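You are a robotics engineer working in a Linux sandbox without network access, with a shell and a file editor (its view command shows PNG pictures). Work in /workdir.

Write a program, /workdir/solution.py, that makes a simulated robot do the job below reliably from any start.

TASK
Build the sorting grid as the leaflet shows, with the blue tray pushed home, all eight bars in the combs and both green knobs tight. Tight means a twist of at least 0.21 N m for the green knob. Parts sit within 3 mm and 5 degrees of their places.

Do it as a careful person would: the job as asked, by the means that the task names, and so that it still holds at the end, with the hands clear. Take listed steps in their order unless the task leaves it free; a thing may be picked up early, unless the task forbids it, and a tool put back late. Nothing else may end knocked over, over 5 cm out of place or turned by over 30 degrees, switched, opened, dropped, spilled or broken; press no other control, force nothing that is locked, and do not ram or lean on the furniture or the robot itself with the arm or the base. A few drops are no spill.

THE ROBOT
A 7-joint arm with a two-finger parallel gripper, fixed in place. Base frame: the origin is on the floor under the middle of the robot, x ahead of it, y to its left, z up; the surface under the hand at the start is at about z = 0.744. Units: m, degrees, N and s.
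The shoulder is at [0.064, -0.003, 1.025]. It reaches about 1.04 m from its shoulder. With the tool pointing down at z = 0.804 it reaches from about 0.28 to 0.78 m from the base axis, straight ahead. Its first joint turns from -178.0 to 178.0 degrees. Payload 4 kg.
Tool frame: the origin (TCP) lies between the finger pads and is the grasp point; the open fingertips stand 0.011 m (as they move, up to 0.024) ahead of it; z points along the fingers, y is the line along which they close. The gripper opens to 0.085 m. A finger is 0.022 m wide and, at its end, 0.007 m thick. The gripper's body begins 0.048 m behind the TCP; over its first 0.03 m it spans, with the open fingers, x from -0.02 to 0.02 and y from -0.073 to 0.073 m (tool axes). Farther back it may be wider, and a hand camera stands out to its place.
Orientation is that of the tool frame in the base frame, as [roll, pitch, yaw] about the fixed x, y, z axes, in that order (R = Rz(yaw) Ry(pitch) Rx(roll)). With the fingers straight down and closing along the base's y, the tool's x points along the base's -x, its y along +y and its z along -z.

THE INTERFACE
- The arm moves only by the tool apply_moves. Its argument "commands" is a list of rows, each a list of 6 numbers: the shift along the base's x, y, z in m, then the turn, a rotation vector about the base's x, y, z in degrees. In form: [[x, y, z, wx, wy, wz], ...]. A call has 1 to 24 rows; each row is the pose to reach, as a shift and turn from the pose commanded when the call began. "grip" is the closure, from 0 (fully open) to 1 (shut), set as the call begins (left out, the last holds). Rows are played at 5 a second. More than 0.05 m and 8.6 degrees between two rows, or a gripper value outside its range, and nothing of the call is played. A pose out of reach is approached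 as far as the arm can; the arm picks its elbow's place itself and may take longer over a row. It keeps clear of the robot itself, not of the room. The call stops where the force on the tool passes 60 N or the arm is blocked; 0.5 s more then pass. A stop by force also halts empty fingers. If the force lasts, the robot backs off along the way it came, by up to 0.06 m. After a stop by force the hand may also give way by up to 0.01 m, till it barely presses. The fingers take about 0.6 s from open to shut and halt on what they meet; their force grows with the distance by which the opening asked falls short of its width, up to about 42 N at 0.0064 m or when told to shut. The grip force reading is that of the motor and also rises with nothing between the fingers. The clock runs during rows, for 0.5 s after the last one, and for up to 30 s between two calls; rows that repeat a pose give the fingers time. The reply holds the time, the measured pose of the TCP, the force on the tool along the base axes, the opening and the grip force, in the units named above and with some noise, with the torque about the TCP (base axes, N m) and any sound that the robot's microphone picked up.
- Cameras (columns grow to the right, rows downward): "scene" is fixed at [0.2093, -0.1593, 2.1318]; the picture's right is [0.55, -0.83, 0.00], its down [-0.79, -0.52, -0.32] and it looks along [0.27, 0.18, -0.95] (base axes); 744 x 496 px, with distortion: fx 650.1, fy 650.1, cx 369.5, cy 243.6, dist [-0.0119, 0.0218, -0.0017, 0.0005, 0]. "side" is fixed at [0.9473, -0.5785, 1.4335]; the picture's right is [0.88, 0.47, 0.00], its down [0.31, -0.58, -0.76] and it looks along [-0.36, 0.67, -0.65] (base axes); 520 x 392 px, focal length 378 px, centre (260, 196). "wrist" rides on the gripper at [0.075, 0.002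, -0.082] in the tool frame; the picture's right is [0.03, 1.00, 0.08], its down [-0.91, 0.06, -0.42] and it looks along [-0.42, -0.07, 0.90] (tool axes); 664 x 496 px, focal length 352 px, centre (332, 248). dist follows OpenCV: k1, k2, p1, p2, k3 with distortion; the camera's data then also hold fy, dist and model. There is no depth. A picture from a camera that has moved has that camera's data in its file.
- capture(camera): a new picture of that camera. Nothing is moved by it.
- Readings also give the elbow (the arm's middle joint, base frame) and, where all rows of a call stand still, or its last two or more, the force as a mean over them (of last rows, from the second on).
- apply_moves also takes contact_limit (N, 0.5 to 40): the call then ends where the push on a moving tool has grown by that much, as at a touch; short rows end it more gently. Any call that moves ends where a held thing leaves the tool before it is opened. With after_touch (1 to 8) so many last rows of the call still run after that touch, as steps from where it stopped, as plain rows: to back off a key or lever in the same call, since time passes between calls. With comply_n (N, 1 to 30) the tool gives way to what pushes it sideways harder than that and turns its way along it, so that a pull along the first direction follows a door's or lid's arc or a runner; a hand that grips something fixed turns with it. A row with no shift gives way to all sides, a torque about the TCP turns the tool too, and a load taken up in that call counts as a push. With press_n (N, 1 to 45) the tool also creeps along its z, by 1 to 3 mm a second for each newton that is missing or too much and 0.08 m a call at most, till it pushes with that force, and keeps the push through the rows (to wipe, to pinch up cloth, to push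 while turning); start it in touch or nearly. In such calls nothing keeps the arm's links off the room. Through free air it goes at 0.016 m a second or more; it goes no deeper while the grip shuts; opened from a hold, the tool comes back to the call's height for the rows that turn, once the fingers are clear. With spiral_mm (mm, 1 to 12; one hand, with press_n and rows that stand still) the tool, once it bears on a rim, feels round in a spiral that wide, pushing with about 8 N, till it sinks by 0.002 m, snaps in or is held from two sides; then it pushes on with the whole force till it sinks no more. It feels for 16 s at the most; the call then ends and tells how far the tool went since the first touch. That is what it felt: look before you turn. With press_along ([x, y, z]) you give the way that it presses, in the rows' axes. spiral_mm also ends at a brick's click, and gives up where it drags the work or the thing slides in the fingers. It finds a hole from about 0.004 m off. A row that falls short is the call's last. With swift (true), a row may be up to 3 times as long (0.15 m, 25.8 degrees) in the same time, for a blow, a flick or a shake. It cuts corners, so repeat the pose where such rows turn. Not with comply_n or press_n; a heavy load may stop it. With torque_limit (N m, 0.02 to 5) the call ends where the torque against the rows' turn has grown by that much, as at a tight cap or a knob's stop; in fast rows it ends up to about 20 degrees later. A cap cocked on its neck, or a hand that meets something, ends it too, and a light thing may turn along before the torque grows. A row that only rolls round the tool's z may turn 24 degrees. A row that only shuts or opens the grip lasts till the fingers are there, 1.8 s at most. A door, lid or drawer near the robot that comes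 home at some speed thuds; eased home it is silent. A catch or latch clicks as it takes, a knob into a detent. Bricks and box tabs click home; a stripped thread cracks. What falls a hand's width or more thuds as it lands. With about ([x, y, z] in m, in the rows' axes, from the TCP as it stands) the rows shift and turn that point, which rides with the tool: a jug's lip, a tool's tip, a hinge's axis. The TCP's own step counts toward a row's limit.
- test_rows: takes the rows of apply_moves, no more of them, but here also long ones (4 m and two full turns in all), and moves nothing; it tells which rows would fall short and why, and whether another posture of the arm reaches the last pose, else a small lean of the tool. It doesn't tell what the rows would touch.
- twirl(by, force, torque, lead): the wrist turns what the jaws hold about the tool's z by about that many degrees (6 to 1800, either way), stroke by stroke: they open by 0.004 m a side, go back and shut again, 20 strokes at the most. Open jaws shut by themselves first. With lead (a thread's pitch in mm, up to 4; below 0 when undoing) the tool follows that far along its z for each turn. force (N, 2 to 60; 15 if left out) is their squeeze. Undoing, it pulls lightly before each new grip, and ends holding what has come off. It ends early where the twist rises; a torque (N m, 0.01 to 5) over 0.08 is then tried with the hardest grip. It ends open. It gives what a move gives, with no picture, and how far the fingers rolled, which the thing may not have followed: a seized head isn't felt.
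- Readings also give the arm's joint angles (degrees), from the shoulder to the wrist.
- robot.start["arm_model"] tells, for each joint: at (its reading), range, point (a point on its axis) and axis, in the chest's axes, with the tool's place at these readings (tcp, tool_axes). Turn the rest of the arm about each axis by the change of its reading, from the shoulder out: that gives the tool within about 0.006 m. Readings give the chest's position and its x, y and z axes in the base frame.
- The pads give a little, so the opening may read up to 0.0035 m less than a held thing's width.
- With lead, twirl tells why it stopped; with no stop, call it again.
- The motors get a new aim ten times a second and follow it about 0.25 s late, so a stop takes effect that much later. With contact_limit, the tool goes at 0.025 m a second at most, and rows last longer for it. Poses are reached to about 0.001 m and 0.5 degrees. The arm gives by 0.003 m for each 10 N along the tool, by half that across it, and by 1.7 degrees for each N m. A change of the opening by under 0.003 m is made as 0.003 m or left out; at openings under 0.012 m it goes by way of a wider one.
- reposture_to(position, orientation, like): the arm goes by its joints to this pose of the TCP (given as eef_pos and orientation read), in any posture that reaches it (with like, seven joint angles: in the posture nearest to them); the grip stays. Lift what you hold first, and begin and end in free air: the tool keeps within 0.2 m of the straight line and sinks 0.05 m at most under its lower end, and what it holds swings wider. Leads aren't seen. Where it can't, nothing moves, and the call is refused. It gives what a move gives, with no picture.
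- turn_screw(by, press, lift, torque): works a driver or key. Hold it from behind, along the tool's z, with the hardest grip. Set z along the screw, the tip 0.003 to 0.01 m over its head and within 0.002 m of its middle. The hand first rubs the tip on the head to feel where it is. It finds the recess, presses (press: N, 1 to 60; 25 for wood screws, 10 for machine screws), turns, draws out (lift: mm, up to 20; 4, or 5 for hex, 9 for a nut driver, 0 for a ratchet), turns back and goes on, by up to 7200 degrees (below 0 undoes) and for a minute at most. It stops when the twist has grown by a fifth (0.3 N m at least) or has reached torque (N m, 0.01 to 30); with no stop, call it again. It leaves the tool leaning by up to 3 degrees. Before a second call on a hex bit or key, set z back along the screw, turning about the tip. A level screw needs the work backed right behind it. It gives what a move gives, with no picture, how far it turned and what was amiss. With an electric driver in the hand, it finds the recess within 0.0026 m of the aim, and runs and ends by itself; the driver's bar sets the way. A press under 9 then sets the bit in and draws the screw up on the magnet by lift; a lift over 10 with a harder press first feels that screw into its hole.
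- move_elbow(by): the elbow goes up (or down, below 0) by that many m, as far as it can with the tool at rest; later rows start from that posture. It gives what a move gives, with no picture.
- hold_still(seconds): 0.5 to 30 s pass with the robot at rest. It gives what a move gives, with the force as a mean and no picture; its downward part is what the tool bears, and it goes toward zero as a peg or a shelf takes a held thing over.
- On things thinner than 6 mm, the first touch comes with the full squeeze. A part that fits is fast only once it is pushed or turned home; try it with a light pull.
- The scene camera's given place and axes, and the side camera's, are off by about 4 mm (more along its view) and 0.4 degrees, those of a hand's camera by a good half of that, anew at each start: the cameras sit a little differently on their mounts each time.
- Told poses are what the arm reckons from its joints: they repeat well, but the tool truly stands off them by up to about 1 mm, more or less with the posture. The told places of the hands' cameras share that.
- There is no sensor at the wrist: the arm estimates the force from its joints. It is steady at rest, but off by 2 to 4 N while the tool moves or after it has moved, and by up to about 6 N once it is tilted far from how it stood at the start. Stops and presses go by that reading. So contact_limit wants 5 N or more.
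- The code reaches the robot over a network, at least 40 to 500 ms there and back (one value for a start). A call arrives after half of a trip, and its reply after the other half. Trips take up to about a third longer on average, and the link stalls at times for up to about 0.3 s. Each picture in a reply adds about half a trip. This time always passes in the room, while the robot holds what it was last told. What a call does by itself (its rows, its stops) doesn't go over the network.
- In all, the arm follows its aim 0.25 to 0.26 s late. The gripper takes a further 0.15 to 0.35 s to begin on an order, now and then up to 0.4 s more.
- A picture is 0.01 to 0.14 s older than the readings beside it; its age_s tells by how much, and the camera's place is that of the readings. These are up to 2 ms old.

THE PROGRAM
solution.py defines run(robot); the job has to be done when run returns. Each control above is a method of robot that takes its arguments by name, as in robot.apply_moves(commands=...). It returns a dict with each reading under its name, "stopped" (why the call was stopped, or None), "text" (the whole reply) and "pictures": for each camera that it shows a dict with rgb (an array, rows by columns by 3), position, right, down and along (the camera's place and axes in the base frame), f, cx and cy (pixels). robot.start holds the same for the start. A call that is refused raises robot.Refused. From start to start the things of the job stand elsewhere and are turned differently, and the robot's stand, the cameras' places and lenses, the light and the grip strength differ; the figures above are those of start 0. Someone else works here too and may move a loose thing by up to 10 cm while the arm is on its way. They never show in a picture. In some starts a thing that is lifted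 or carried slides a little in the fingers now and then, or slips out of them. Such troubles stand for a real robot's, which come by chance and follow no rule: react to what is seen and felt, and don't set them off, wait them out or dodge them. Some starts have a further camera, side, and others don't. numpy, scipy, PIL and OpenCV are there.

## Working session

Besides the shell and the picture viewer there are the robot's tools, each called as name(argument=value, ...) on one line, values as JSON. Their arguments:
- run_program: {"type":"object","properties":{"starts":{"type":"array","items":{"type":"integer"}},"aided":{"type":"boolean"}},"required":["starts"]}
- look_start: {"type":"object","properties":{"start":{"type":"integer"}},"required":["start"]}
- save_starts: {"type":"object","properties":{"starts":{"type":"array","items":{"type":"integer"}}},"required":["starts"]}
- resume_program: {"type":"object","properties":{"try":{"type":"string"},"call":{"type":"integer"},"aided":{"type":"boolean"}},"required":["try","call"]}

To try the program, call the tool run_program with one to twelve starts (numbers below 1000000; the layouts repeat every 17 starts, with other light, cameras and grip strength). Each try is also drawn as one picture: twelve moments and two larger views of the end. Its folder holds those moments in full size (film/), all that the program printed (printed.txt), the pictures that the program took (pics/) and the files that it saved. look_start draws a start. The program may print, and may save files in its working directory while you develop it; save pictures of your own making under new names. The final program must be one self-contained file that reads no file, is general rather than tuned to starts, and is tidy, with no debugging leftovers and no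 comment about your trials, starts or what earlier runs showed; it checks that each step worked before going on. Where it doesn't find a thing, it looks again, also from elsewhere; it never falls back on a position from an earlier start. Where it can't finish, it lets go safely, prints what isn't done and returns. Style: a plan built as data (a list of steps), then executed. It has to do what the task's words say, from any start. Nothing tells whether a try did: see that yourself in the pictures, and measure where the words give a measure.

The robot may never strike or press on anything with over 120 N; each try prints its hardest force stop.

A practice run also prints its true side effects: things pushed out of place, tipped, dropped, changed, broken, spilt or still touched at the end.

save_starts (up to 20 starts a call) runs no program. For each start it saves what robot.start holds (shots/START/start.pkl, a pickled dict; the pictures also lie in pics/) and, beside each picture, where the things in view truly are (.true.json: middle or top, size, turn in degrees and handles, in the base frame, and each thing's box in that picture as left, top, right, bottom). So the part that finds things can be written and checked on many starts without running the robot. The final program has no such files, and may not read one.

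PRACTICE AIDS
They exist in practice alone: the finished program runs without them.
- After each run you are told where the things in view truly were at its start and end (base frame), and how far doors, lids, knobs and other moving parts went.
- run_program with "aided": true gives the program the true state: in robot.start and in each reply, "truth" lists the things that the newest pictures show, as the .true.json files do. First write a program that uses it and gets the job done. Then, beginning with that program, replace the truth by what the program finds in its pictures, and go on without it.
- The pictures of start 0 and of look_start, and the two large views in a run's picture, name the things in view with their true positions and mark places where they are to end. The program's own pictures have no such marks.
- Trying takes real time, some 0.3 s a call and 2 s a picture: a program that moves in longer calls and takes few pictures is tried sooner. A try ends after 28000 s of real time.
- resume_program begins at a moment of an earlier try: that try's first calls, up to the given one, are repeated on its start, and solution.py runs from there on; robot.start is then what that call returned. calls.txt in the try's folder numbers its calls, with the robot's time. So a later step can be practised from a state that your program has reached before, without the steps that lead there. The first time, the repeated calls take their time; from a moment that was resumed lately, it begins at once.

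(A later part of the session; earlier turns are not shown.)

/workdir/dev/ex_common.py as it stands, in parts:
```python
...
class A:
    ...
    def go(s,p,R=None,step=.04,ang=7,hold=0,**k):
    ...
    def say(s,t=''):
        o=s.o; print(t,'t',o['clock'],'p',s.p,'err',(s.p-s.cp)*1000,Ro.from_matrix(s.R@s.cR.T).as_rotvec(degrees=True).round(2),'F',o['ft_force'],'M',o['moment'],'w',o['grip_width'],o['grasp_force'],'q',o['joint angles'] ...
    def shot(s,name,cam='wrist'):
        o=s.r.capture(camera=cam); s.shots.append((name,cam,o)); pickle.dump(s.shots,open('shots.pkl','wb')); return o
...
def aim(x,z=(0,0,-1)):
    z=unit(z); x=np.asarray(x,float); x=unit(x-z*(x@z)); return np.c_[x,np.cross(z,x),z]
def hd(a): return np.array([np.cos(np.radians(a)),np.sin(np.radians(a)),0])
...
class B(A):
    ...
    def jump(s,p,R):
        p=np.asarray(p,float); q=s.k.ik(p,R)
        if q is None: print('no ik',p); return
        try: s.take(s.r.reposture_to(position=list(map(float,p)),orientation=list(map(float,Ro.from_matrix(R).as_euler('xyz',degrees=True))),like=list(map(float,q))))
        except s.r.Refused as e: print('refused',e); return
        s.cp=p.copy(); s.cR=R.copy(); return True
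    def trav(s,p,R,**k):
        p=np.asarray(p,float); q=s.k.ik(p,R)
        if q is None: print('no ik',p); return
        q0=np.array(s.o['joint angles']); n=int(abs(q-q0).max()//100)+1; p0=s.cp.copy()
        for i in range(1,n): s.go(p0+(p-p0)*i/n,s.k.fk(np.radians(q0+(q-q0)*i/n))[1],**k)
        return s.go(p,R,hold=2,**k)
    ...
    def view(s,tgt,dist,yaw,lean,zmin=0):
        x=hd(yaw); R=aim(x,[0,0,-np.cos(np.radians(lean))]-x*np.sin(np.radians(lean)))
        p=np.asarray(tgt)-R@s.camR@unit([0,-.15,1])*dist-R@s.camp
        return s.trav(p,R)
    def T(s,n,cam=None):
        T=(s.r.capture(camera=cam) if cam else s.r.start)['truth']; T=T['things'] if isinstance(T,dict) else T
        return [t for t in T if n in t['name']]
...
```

```bash
cd /workdir; grep -E "^(w0|touch|down|grip|lift)" runs/004*/printed.txt | cut -c1-175 | head -16; python3 -c "
import pickle,cv2,numpy as np
S=pickle.load(open('runs/004_start0/shots.pkl','rb'))
print([(i,n) for i,(n,c,o) in enumerate(S)])
I=[o['pictures'][c]['rgb'][:,:,::-1] for n,c,o in S]
a=[I[i] for i in (3,8,11,12,13,17)]
cv2.imwrite(f'v/a.png',np.vstack([np.hstack(a[2*j:2*j+2]) for j in range(3)]))
cv2.imwrite(f'v/b.png',cv2.resize(np.hstack([I[i][:260,150:400] for i in (25,26,27)]),None,fx=2,fy=2,interpolation=cv2.INTER_CUBIC))
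"
```

```text
w0 t 123.3 p [ 0.5747 -0.0202  0.7759] err [-0.3 -0.2 -0.1] [ 0.14 -0.02  0.1 ] F [-0.9, -1.0, -0.6] M [0.11, -0.05, -0.08] w 0.0 33.7 q [-17.3, 49.2, -25.2, 90.8, 26.5, 46.0,
touch t 126.4 p [ 0.5748 -0.0198  0.7681] err [0. 0. 0.] [0. 0. 0.] F [0.2, -0.6, 1.8] M [0.07, 0.18, 0.15] w 0.0 33.6 q [-17.1, 50.0, -24.8, 90.9, 26.9, 45.1, 109.0]
w0.012 t 129.2 p [ 0.5752 -0.0206  0.7753] err [ 0.2 -0.6 -0.7] [-0.02 -0.14 -0.  ] F [1.0, -0.3, -1.4] M [0.07, 0.24, -0.11] w 0.0119 0.0 q [-17.4, 49.3, -25.2, 90.8, 26.6, 4
touch t 132.2 p [ 0.5753 -0.0203  0.7683] err [0. 0. 0.] [0. 0. 0.] F [0.9, -0.3, 1.4] M [-0.01, 0.34, 0.1] w 0.0119 0.0 q [-17.2, 50.0, -24.9, 90.9, 26.9, 45.2, 109.0]
w0.016 t 135.0 p [ 0.5751 -0.0203  0.7764] err [ 0.1 -0.3  0.4] [-0.08 -0.06 -0.  ] F [1.7, -0.9, -0.2] M [0.09, 0.36, -0.14] w 0.0158 0.1 q [-17.4, 49.2, -25.3, 90.8, 26.6, 4
touch t 138.1 p [ 0.5748 -0.0198  0.7684] err [0. 0. 0.] [0. 0. 0.] F [1.4, 1.2, 2.1] M [-0.16, 0.25, 0.17] w 0.0158 0.2 q [-17.1, 50.0, -24.9, 91.0, 27.0, 45.1, 108.8]
w0.02 t 140.7 p [ 0.5748 -0.0205  0.7764] err [-0.2 -0.5  0.4] [0. 0. 0.] F [1.4, -0.7, -0.3] M [0.1, 0.3, -0.04] w 0.0201 0.0 q [-17.5, 49.2, -25.3, 90.9, 26.6, 45.9, 109.2]
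touch t 143.4 p [ 0.575  -0.0205  0.7683] err [0. 0. 0.] [0. 0. 0.] F [-0.1, -0.2, 1.9] M [-0.04, 0.05, 0.13] w 0.0201 0.1 q [-17.2, 50.0, -24.9, 91.0, 27.0, 45.0, 108.9]
w0.035 t 146.2 p [ 0.5751 -0.0198  0.776 ] err [0.1 0.2 0. ] [0. 0. 0.] F [0.0, 0.4, -1.1] M [-0.06, 0.05, -0.04] w 0.0347 0.0 q [-17.4, 49.2, -25.3, 90.8, 26.7, 45.9, 109.0]
touch t 149.2 p [ 0.5748 -0.0196  0.7671] err [0. 0. 0.] [0. 0. 0.] F [0.8, -0.7, 3.4] M [0.14, 0.2, 0.17] w 0.0347 0.0 q [-17.1, 50.1, -24.9, 91.1, 27.1, 44.9, 108.7]
w0.05 t 152.0 p [ 0.5746 -0.0199  0.7761] err [-0.4  0.1  0.1] [0. 0. 0.] F [1.3, -0.7, -0.5] M [0.04, 0.27, -0.05] w 0.0502 0.1 q [-17.5, 49.2, -25.4, 90.9, 26.7, 45.9, 109.0
touch t 155.8 p [ 0.5746 -0.0199  0.7651] err [0. 0. 0.] [0. 0. 0.] F [1.0, 0.0, 2.7] M [0.07, 0.17, 0.17] w 0.0502 0.4 q [-17.1, 50.2, -24.8, 91.2, 27.3, 44.6, 108.6]
grip_width: 0.0502
down t 166.7 p [0.567  0.1412 0.7996] err [ 0.1308 -0.1645  0.6   ] [-0.06  0.08 -0.  ] F [0.5, -1.4, -0.1] M [0.13, 0.16, 0.03] w 0.03 0.1 q [0.2, 48.3, -26.5, 87.3, 25.6, 50
grip t 168.9 p [0.5666 0.1409 0.7996] err [-0.2692 -0.4645  0.6   ] [-0.06  0.08 -0.  ] F [-1.2, -2.2, -0.9] M [0.0, 0.19, 0.02] w 0.0073 42.1 q [0.1, 48.2, -26.5, 87.4, 25.6,
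lift t 172.6 p [0.5673 0.1414 0.8492] err [0.4308 0.0355 0.2   ] [0.02 0.14 0.  ] F [2.4, -0.2, -15.1] M [-0.34, 0.91, -0.12] w 0.0129 41.9 q [-0.9, 44.2, -28.6, 84.9, 23.4, 5
[(0, 'frame'), (1, 'frame'), (2, 'frame'), (3, 'frame'), (4, 'frame'), (5, 'frame'), (6, 'frame'), (7, 'frame'), (8, 'frame'), (9, 'frame'), (10, 'frame'), (11, 'frame'), (12, 'frame'), (13, 'tray'), (14, 'tray'), (15, 'tray'), (16, 'tray'), (17, 'comb'), (18, 'comb'), (19, 'comb'), (20, 'comb'), (21, 'knob'), (22, 'knob'), (23, 'knob'), (24, 'knob'), (25, 'h'), (26, 'h'), (27, 'h'), (28, 'w'), (29, 'w'), (30, 'w'), (31, 'w'), (32, 'w'), (33, 'w'), (34, 'g'), (35, 'g'), (36, 'g'), (37, 'g')]
```

View /workdir/v/a.png

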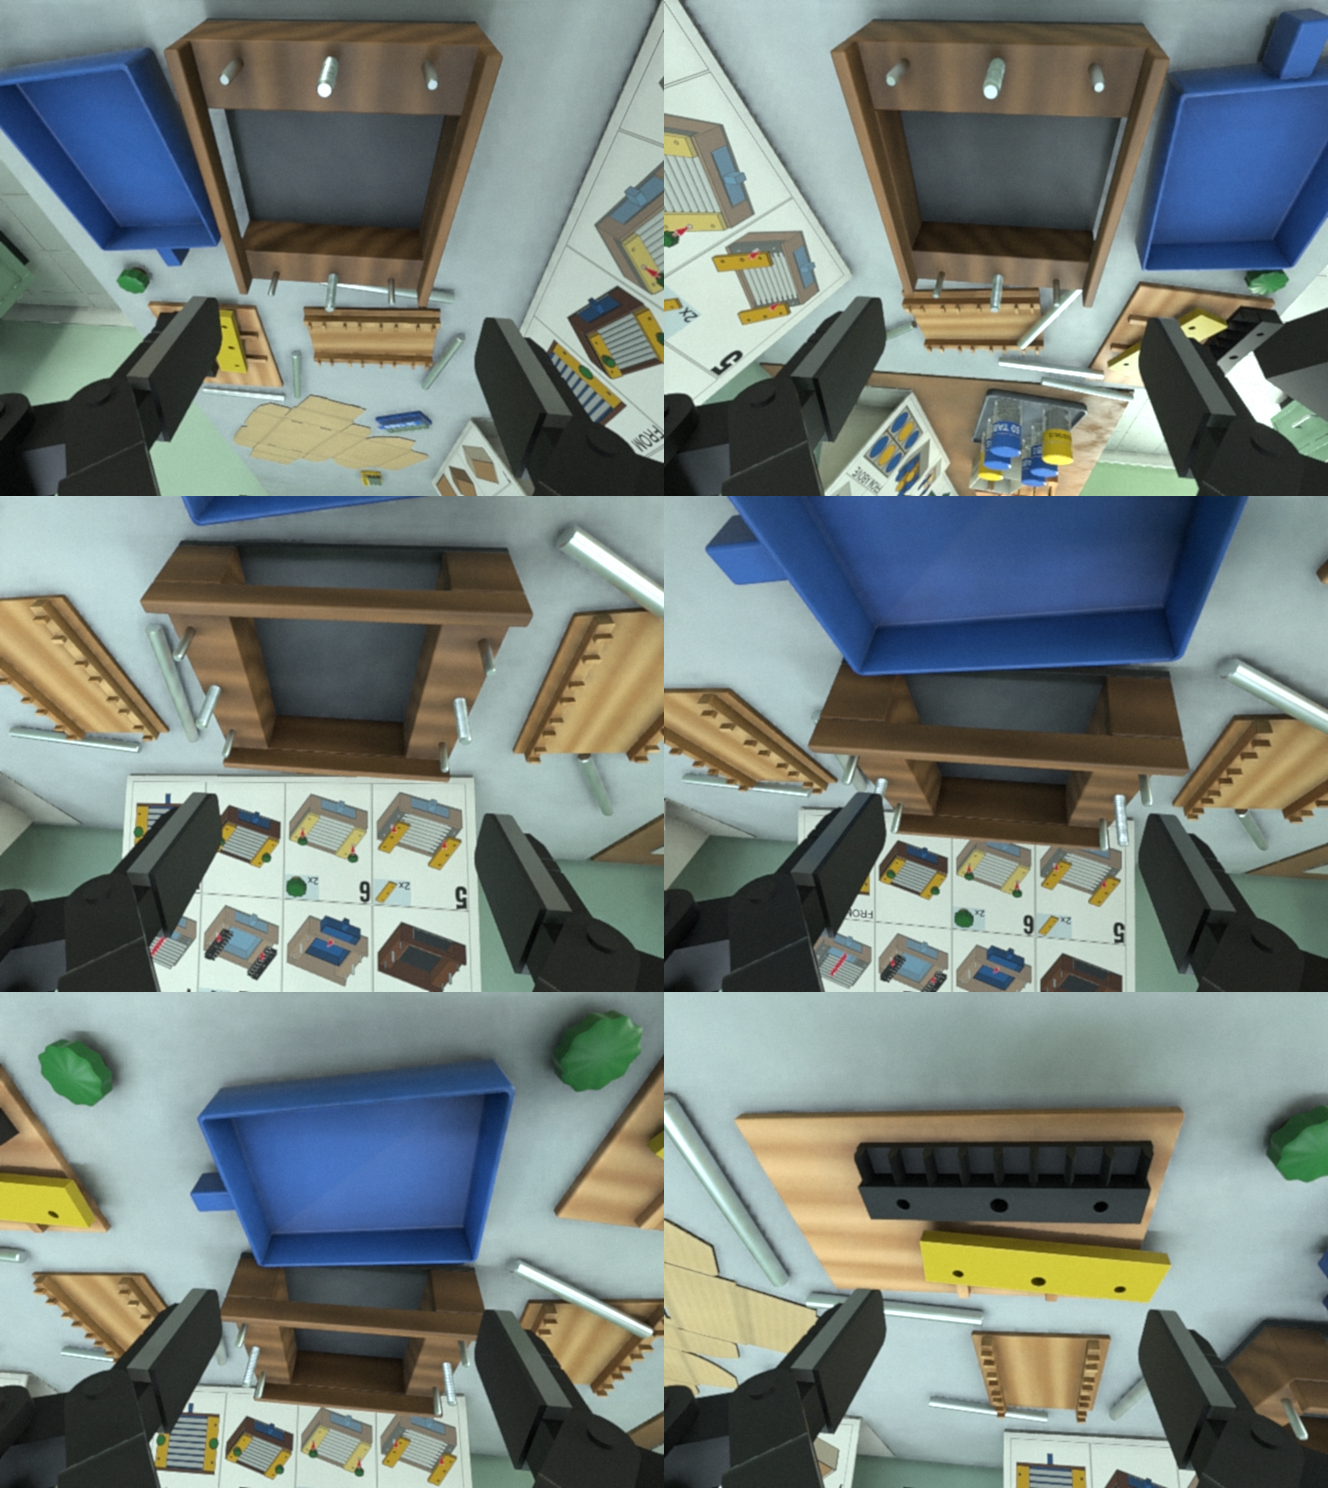

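View /workdir/v/b.png

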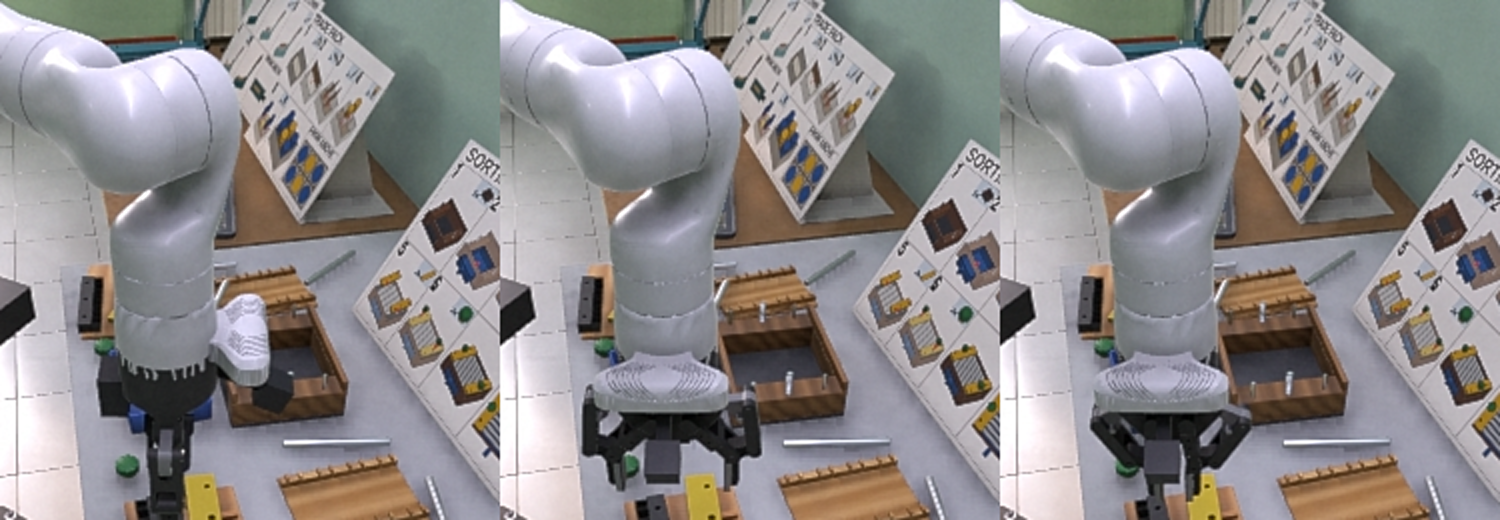

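```bash
cd /workdir; python3 -c "
import pickle,cv2,numpy as np
S=pickle.load(open('runs/004_start0/shots.pkl','rb'))
I=[o['pictures'][c]['rgb'][:,:,::-1] for n,c,o in S]
g=lambda x:(255*(x/255.)**.6).astype(np.uint8)
a=[g(I[i]) for i in (28,29,32,33)]
cv2.imwrite(f'v/a.png',np.vstack([np.hstack(a[2*j:2*j+2]) for j in range(2)]))
z=lambda i,x,y,w,h,k:cv2.resize(g(I[i])[y:y+h,x:x+w],None,fx=k,fy=k,interpolation=cv2.INTER_CUBIC)
cv2.imwrite('v/b.png',np.vstack([z(17,180,130,320,110,4),z(19,180,140,320,110,4),np.hstack([z(13,20,0,160,130,4),z(13,504,0,160,130,4)])]))
"
cat dev/ex_common.py - > solution.py <<'E'
def run(robot):
    a=B(robot)
    fr=a.T('frame')[0]; c=np.array(fr['centre']); tr=np.array(a.T('tray')[0]['centre'])
    y=max([fr['yaw']+90*k for k in range(4)],key=lambda y:hd(y)@(c-tr))
    def over(t,h):
        d=t-[.064,0,0]; d[2]=0; r=np.linalg.norm(d); d/=r
        cam=np.array([.064,0,.74+h])+d*np.clip(r,.4,.76)
        R=aim(d,-Z+.42*d); return cam-R@a.camp,R
    a.go([a.cp[0],a.cp[1],1.12],grip=.9)
    a.jump(*over(c.copy(),.42)); a.go(a.cp,hold=1)
    a.shot('survey')
    for i,(u,v) in enumerate([(.06,.19),(.06,.37),(-.14,.37),(-.14,.14),(-.14,-.08),(-.14,-.28),(-.14,-.48),(.06,-.44),(.06,-.22)]):
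        a.trav(*over(c+hd(y)*u+hd(y+90)*v,.42)); a.say(); a.shot('survey')
        if i in (2,6): a.shot('scene','scene')
    a.trav(*over(c.copy(),.42))
    az=np.degrees(np.arctan2(c[1],c[0]-.064))
    for yy,le in ((135,-5),(45,-12),(-45,-12),(-135,-5)):
        if a.view(c,.27,az+yy,le) or a.view(c,.25,az+yy,le+15*np.sign(abs(yy)-90)): a.say(); a.shot('frame')
E
```

```text
(no output)
```

View /workdir/v/a.png

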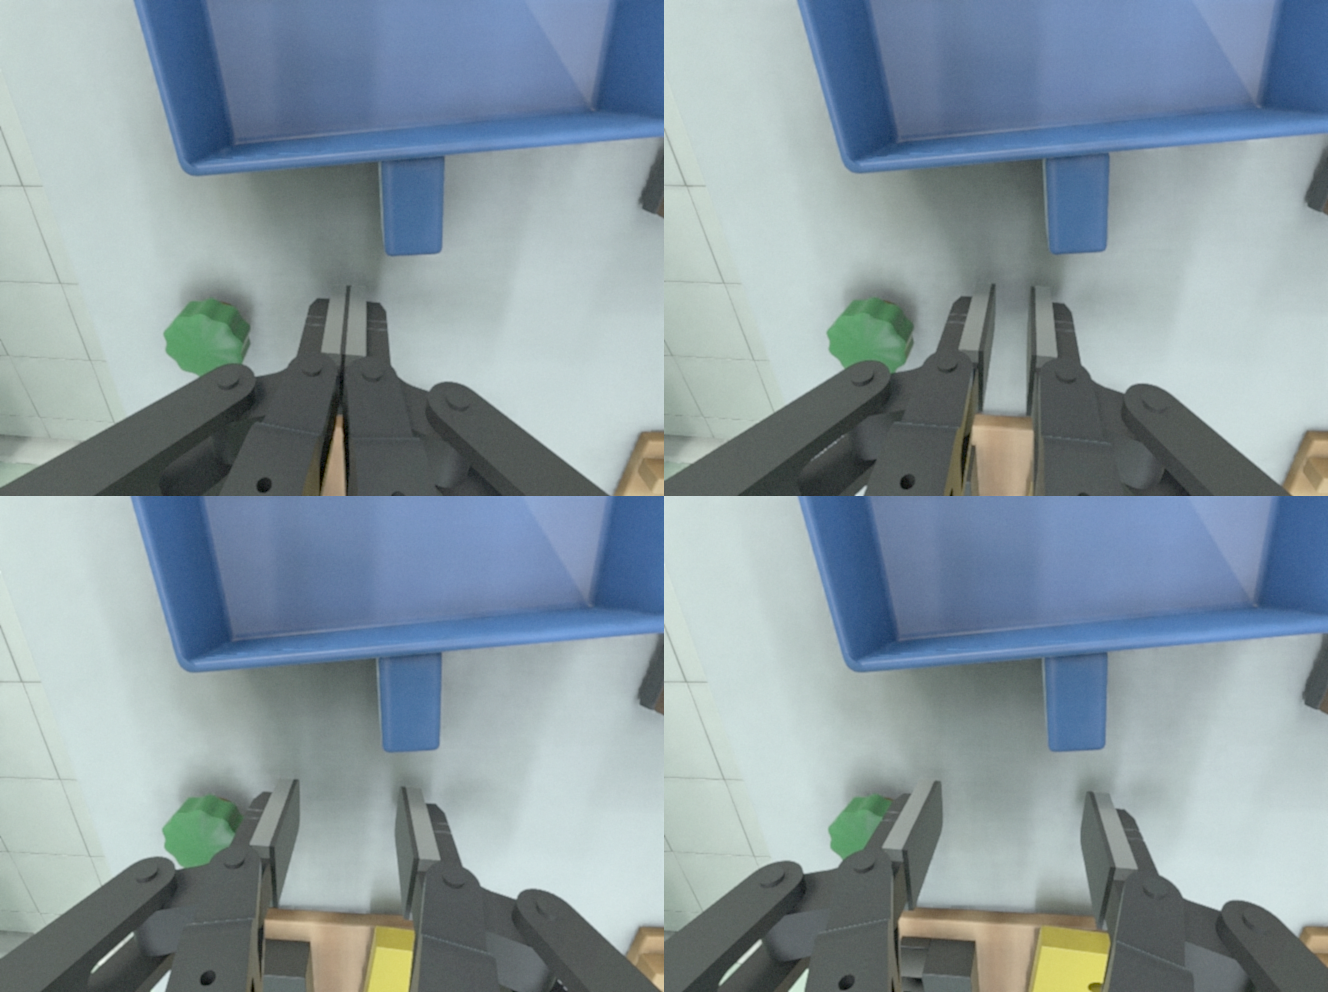

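View /workdir/v/b.png

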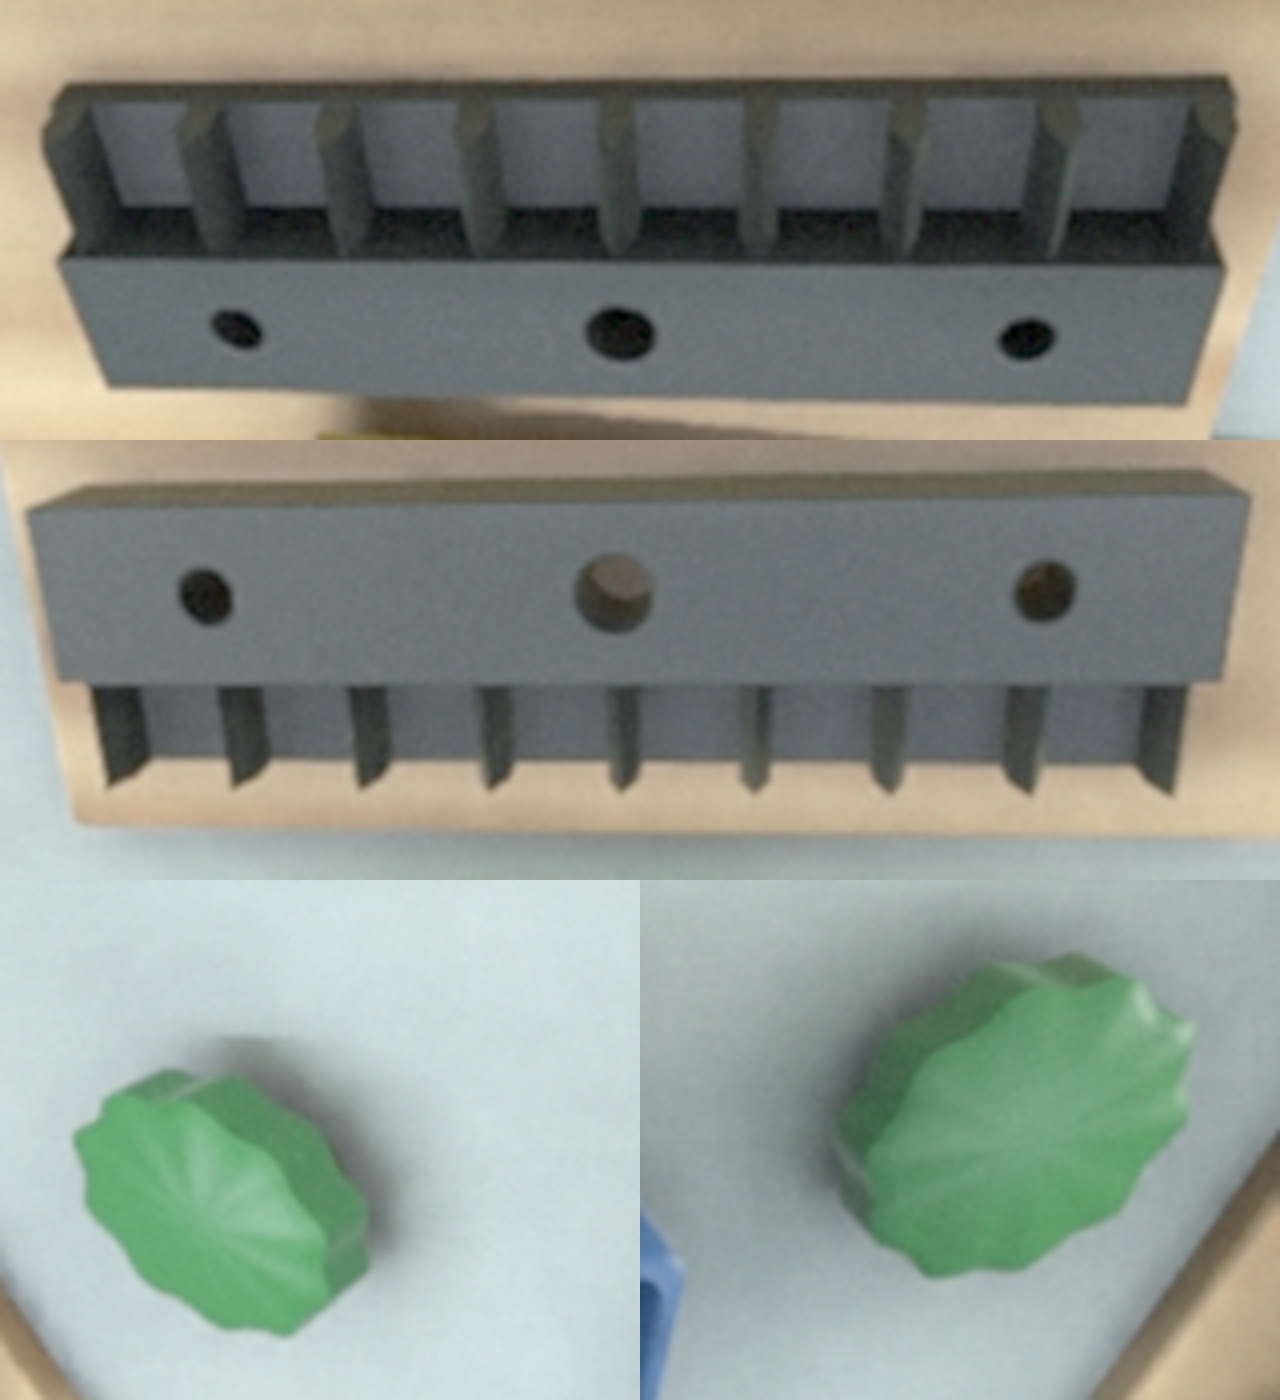

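run_program(starts=[17,1,2,3,4,5,6,7,8], aided=true)

```text
start 17: the program ran to its end; ended at 55 s after 35 calls; force stops 0; side effects: none; picture: runs/005_start17/film.png
truly, at the start (base frame, m): brown grid frame middle [0.624, 0.186, 0.783], turned -52.0 degrees; blue catch tray middle [0.507, 0.076, 0.761], turned 45.0 degrees; black comb middle [0.299, 0.202, 0.76], turned -147.0 degrees; yellow clamp strip middle [0.356, 0.243, 0.764], turned 11.0 degrees; grid bar middle [0.471, 0.294, 0.754], turned 102.0 degrees; grid bar middle [0.299, 0.397, 0.75], turned 26.0 degrees; grid bar middle [0.386, 0.385, 0.754], turned 40.0 degrees; grid bar middle [0.584, 0.501, 0.75], turned -104.0 degrees; black comb middle [0.643, -0.151, 0.76], turned 41.0 degrees; yellow clamp strip middle [0.672, -0.098, 0.764], turned 35.0 degrees; grid bar middle [0.752, 0.105, 0.75], turned 30.0 degrees; grid bar middle [0.774, -0.256, 0.75], turned -143.0 degrees; grid bar middle [0.799, -0.134, 0.75], turned -55.0 degrees; grid bar middle [0.91, 0.041, 0.75], turned 121.0 degrees; green knob middle [0.38, 0.12, 0.754], turned -79.0 degrees; green knob middle [0.543, -0.064, 0.754], turned -128.0 degrees
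truly, at the end (base frame, m): brown grid frame middle [0.624, 0.186, 0.783], turned -52.0 degrees; blue catch tray middle [0.507, 0.076, 0.761], turned 45.0 degrees; black comb middle [0.299, 0.202, 0.76], turned -147.0 degrees; yellow clamp strip middle [0.356, 0.243, 0.764], turned 11.0 degrees; grid bar middle [0.471, 0.294, 0.754], turned 102.0 degrees; grid bar middle [0.299, 0.397, 0.75], turned 26.0 degrees; grid bar middle [0.386, 0.385, 0.754], turned 40.0 degrees; grid bar middle [0.584, 0.501, 0.75], turned -104.0 degrees; black comb middle [0.643, -0.151, 0.76], turned 41.0 degrees; yellow clamp strip middle [0.672, -0.098, 0.764], turned 35.0 degrees; grid bar middle [0.752, 0.105, 0.75], turned 30.0 degrees; grid bar middle [0.774, -0.256, 0.75], turned -143.0 degrees; grid bar middle [0.799, -0.134, 0.75], turned -55.0 degrees; grid bar middle [0.91, 0.041, 0.75], turned 121.0 degrees; green knob middle [0.38, 0.12, 0.754], turned -79.0 degrees; green knob middle [0.543, -0.064, 0.754], turned -128.0 degrees
 t 13.2 p [0.5138 0.3497 1.0487] err [-0.5061  0.4102 -0.4006] [-0.18  0.09 -0.28] F [-0.2, -0.8, 0.1] M [0.13, -0.04, -0.09] w 0.0077 0.1 q [32.7, 21.4, -7.2, 84.1, 4.3, 52.2, -3.9]
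 t 15.7 p [0.4113 0.481  1.049 ] err [-0.3846  0.1837 -0.1006] [ 0.18 -0.13 -0.09] F [-1.3, -2.2, 0.6] M [0.35, -0.1, -0.1] w 0.0077 0.1 q [45.5, 24.5, -12.8, 79.8, 7.8, 53.4, -6.0]
 t 18.1 p [0.2586 0.3538 1.0489] err [ 0.2654 -0.3262 -0.2006] [-0.2   0.01  0.11] F [0.6, -1.5, 1.2] M [0.2, 0.16, -0.03] w 0.0077 0.1 q [42.4, -0.6, -17.9, 111.2, -0.2, 46.7, 0.4]
 t 21.1 p [0.3845 0.1915 1.0491] err [-0.3715 -0.4583 -0.0006] [ 0.14 -0.06 -0.09] F [-0.8, 0.0, 1.3] M [-0.02, 0.17, -0.11] w 0.0077 0.0 q [27.1, -5.2, -3.0, 115.6, -0.4, 46.6, 0.0]
 t 23.7 p [0.5166 0.0391 1.0491] err [-0.0571  0.1317 -0.0006] [ 0.19 -0.    0.06] F [-0.1, -1.9, -0.4] M [0.22, 0.09, -0.08] w 0.0077 0.0 q [13.9, 5.7, 10.2, 104.6, -1.8, 47.0, 1.2]
 t 26.1 p [ 0.6421 -0.107   1.0489] err [ 0.1126 -0.4274 -0.2006] [-0.06  0.2   0.25] F [-1.9, -1.4, 1.4] M [0.16, -0.21, -0.09] w 0.0077 0.1 q [1.6, 23.7, 18.4, 81.0, -10.4, 54.0, 7.6]
 t 28.5 p [ 0.7347 -0.2447  1.0491] err [-0.1075 -0.0315 -0.0006] [0.12 0.05 0.23] F [-1.7, -1.8, 0.2] M [0.11, -0.17, 0.03] w 0.0077 0.0 q [-12.4, 42.7, 19.5, 48.3, -15.9, 68.1, 7.1]
 t 31.0 p [ 0.7712 -0.094   1.0495] err [-0.6044  0.1185  0.3994] [-0.08  0.09 -0.12] F [-0.5, -0.3, 1.4] M [-0.05, -0.02, -0.03] w 0.0077 0.0 q [-1.0, 42.5, 16.5, 48.2, -13.1, 67.9, 5.5]
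 t 33.2 p [0.7601 0.0522 1.0493] err [-0.3682  0.1014  0.1994] [-0.01  0.08 -0.12] F [-2.1, -0.5, 1.2] M [0.09, -0.19, -0.07] w 0.0077 0.0 q [10.0, 39.7, 13.3, 53.3, -10.4, 65.2, 4.9]
 t 41.6 p [0.6243 0.1897 0.9498] err [-0.0645 -0.2555  0.376 ] [ 0.18 -0.09 -0.19] F [-0.7, -0.7, 0.8] M [0.03, -0.17, -0.03] w 0.0077 0.0 q [8.8, 48.0, -19.5, 53.5, 10.4, 83.5, 129.3]
 t 45.6 p [0.6186 0.1675 0.9484] err [-0.2609  0.0052  0.0402] [ 0.18  0.13 -0.03] F [-2.4, -1.6, 1.4] M [0.07, -0.24, -0.11] w 0.0077 0.1 q [10.5, 36.2, -1.7, 74.9, -9.8, 61.8, 55.6]
 t 50.5 p [0.6052 0.1909 0.9485] err [-0.2948 -0.2391  0.1402] [ 0.09 -0.04  0.05] F [-2.3, -1.3, -0.3] M [0.11, -0.33, -0.12] w 0.0077 0.0 q [39.9, 36.8, 28.1, 77.4, -9.3, 60.7, -40.7]
 t 54.5 p [0.6203 0.1864 0.9489] err [ 0.2555  0.0355 -0.524 ] [-0.13 -0.04 -0.06] F [-2.6, -0.3, 0.9] M [0.03, -0.41, -0.07] w 0.0077 0.0 q [38.4, 50.1, 45.5, 56.7, -28.8, 86.8, -118.6]

start 1: the program ran to its end; ended at 51 s after 35 calls; force stops 0; side effects: none; picture: runs/005_start1/film.png
truly, at the start (base frame, m): brown grid frame middle [0.539, 0.348, 0.79], turned -40.0 degrees; blue catch tray middle [0.424, 0.19, 0.765], turned 56.0 degrees; black comb middle [0.237, 0.287, 0.764], turned -116.0 degrees; yellow clamp strip middle [0.26, 0.383, 0.768], turned 42.0 degrees; grid bar middle [0.308, 0.586, 0.752], turned 61.0 degrees; grid bar middle [0.407, 0.474, 0.769], turned 127.0 degrees; grid bar middle [0.488, 0.561, 0.752], turned -37.0 degrees; grid bar middle [0.414, 0.553, 0.769], turned 141.0 degrees; black comb middle [0.703, -0.072, 0.763], turned 57.0 degrees; yellow clamp strip middle [0.649, 0.093, 0.768], turned 44.0 degrees; grid bar middle [0.819, 0.135, 0.752], turned 42.0 degrees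; grid bar middle [0.625, 0.168, 0.756], turned 176.0 degrees; grid bar middle [0.74, 0.244, 0.769], turned 140.0 degrees; grid bar middle [0.769, 0.279, 0.769], turned 140.0 degrees; green knob middle [0.135, 0.395, 0.765], turned -123.0 degrees; green knob middle [0.584, 0.075, 0.765], turned -25.0 degrees
truly, at the end (base frame, m): brown grid frame middle [0.539, 0.348, 0.79], turned -40.0 degrees; blue catch tray middle [0.424, 0.19, 0.765], turned 56.0 degrees; black comb middle [0.237, 0.287, 0.764], turned -116.0 degrees; yellow clamp strip middle [0.26, 0.383, 0.768], turned 42.0 degrees; grid bar middle [0.308, 0.586, 0.752], turned 61.0 degrees; grid bar middle [0.407, 0.474, 0.769], turned 127.0 degrees; grid bar middle [0.488, 0.561, 0.752], turned -37.0 degrees; grid bar middle [0.414, 0.553, 0.769], turned 141.0 degrees; black comb middle [0.703, -0.072, 0.763], turned 57.0 degrees; yellow clamp strip middle [0.649, 0.093, 0.768], turned 44.0 degrees; grid bar middle [0.819, 0.135, 0.752], turned 42.0 degrees; grid bar middle [0.625, 0.168, 0.756], turned 176.0 degrees; grid bar middle [0.74, 0.244, 0.769], turned 140.0 degrees; grid bar middle [0.769, 0.279, 0.769], turned 140.0 degrees; green knob middle [0.135, 0.395, 0.765], turned -123.0 degrees; green knob middle [0.584, 0.075, 0.765], turned -25.0 degrees
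 t 12.4 p [0.4037 0.4846 1.054 ] err [-0.5759 -0.0987  0.1139] [-0.09  0.18 -0.07] F [2.0, -0.3, 2.3] M [0.0, 0.23, 0.1] w 0.008 0.1 q [48.7, 24.1, -9.0, 79.1, 5.2, 54.5, -3.9]
 t 14.6 p [0.2753 0.5942 1.0532] err [-0.4721  0.0647 -0.6861] [-0.2  -0.02 -0.02] F [0.9, 0.4, 1.2] M [-0.11, 0.1, 0.0] w 0.008 0.1 q [63.4, 29.6, -11.5, 70.7, 7.8, 57.7, -5.2]
 t 16.8 p [0.1526 0.4386 1.054 ] err [-0.0563 -0.1307  0.1139] [-0.16  0.13 -0.08] F [1.8, 1.2, 0.2] M [-0.04, 0.14, -0.02] w 0.008 0.1 q [61.5, 5.2, -17.8, 104.5, 2.6, 47.9, -2.3]
 t 19.4 p [0.3113 0.3014 1.0538] err [-0.3269 -0.2406 -0.0861] [0.11 0.26 0.14] F [0.8, 0.6, 1.0] M [-0.08, 0.17, 0.01] w 0.008 0.0 q [45.2, -3.1, -4.2, 112.7, -1.0, 47.7, 1.1]
 t 21.8 p [0.4706 0.177  1.0535] err [ 0.3688 -0.0727 -0.3861] [0.09 0.02 0.05] F [1.7, -0.9, 0.9] M [0.02, -0.07, 0.09] w 0.008 0.0 q [31.0, 4.0, 8.5, 105.7, -1.1, 47.5, 0.9]
 t 24.1 p [0.6216 0.0607 1.0534] err [-0.007  -0.2098 -0.4861] [ 0.1  -0.11  0.35] F [1.9, -0.5, 2.7] M [0.01, 0.28, 0.01] w 0.008 0.1 q [19.3, 19.8, 18.9, 86.2, -9.8, 52.4, 7.8]
 t 26.3 p [ 0.7756 -0.0601  1.0537] err [-0.0024 -0.3966 -0.1861] [0.02 0.18 0.15] F [1.4, 1.4, 1.0] M [-0.18, 0.19, -0.18] w 0.008 0.0 q [2.8, 43.0, 20.3, 47.1, -16.5, 69.3, 7.3]
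 t 28.5 p [0.7761 0.0971 1.0542] err [ 0.3864 -0.2851  0.3139] [ 0.08  0.09 -0.  ] F [1.7, -0.4, 0.3] M [0.01, 0.07, 0.0] w 0.008 0.1 q [13.9, 43.5, 16.9, 45.5, -13.9, 69.6, 5.9]
 t 30.7 p [0.7054 0.2421 1.0541] err [-0.1073 -0.0715  0.2139] [-0.05 -0.14 -0.16] F [2.0, 0.2, 1.4] M [-0.02, 0.29, -0.16] w 0.008 0.1 q [27.7, 37.5, 15.5, 56.8, -11.7, 64.0, 6.1]
 t 38.8 p [0.5333 0.3422 0.9599] err [ 0.37    0.0686 -0.5147] [-0.11 -0.08  0.08] F [0.7, 0.0, 0.8] M [0.04, -0.05, 0.08] w 0.008 0.0 q [26.4, 45.8, -18.0, 55.6, 9.3, 83.6, 130.3]
 t 42.6 p [0.5301 0.3336 0.9602] err [0.1417 0.093  0.4335] [-0.    0.    0.07] F [0.8, -1.1, 1.3] M [0.12, 0.0, 0.01] w 0.008 0.0 q [29.8, 34.6, -0.7, 75.6, -10.1, 62.6, 55.0]
 t 47.3 p [0.5247 0.357  0.96  ] err [ 0.193  -0.0417  0.2335] [ 0.   -0.   -0.03] F [0.7, 0.8, 2.3] M [-0.1, -0.04, -0.04] w 0.008 0.1 q [58.5, 37.6, 29.8, 74.0, -10.4, 63.7, -40.3]
 t 51.1 p [0.545  0.342  0.9606] err [0.1314 0.07   0.1853] [-0.03 -0.2   0.09] F [0.1, 0.9, 1.6] M [-0.04, -0.05, 0.02] w 0.008 0.1 q [54.5, 49.8, 45.1, 54.5, -28.4, 88.5, -118.1]

start 2: the program ran to its end; ended at 54 s after 35 calls; force stops 0; side effects: none; picture: runs/005_start2/film.png
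truly, at the start (base frame, m): brown grid frame middle [0.49, -0.116, 0.776], turned -86.0 degrees; blue catch tray middle [0.305, -0.13, 0.753], turned -2.0 degrees; black comb middle [0.293, 0.072, 0.752], turned 179.0 degrees; yellow clamp strip middle [0.374, 0.072, 0.755], turned -16.0 degrees; grid bar middle [0.252, 0.148, 0.741], turned 89.0 degrees; grid bar middle [0.464, -0.418, 0.757], turned 104.0 degrees; grid bar middle [0.505, -0.408, 0.757], turned 104.0 degrees; grid bar middle [0.546, -0.398, 0.757], turned 104.0 degrees; black comb middle [0.233, -0.398, 0.752], turned 9.0 degrees; yellow clamp strip middle [0.341, -0.381, 0.755], turned -150.0 degrees; grid bar middle [0.458, 0.144, 0.757], turned 69.0 degrees; grid bar middle [0.498, 0.129, 0.757], turned 69.0 degrees; grid bar middle [0.525, -0.296, 0.741], turned 1.0 degrees; grid bar middle [0.526, -0.254, 0.741], turned -9.0 degrees; green knob middle [0.437, 0.228, 0.745], turned -65.0 degrees; green knob middle [0.211, -0.564, 0.745], turned 86.0 degrees
truly, at the end (base frame, m): brown grid frame middle [0.49, -0.116, 0.776], turned -86.0 degrees; blue catch tray middle [0.305, -0.13, 0.753], turned -2.0 degrees; black comb middle [0.293, 0.072, 0.752], turned 179.0 degrees; yellow clamp strip middle [0.374, 0.072, 0.755], turned -16.0 degrees; grid bar middle [0.252, 0.148, 0.741], turned 89.0 degrees; grid bar middle [0.464, -0.418, 0.757], turned 104.0 degrees; grid bar middle [0.505, -0.408, 0.757], turned 104.0 degrees; grid bar middle [0.546, -0.398, 0.757], turned 104.0 degrees; black comb middle [0.233, -0.398, 0.752], turned 9.0 degrees; yellow clamp strip middle [0.341, -0.381, 0.755], turned -150.0 degrees; grid bar middle [0.458, 0.144, 0.757], turned 69.0 degrees; grid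 bar middle [0.498, 0.129, 0.757], turned 69.0 degrees; grid bar middle [0.525, -0.296, 0.741], turned 1.0 degrees; grid bar middle [0.526, -0.254, 0.741], turned -9.0 degrees; green knob middle [0.437, 0.228, 0.745], turned -65.0 degrees; green knob middle [0.211, -0.564, 0.745], turned 86.0 degrees
 t 12.0 p [0.4925 0.0729 1.0499] err [-0.1052  0.1374 -0.5294] [-0.09 -0.03  0.32] F [-0.8, -1.4, -1.7] M [-0.08, -0.24, -0.12] w 0.0096 0.1 q [-6.5, 3.9, -17.0, 106.7, 2.1, 46.8, -1.7]
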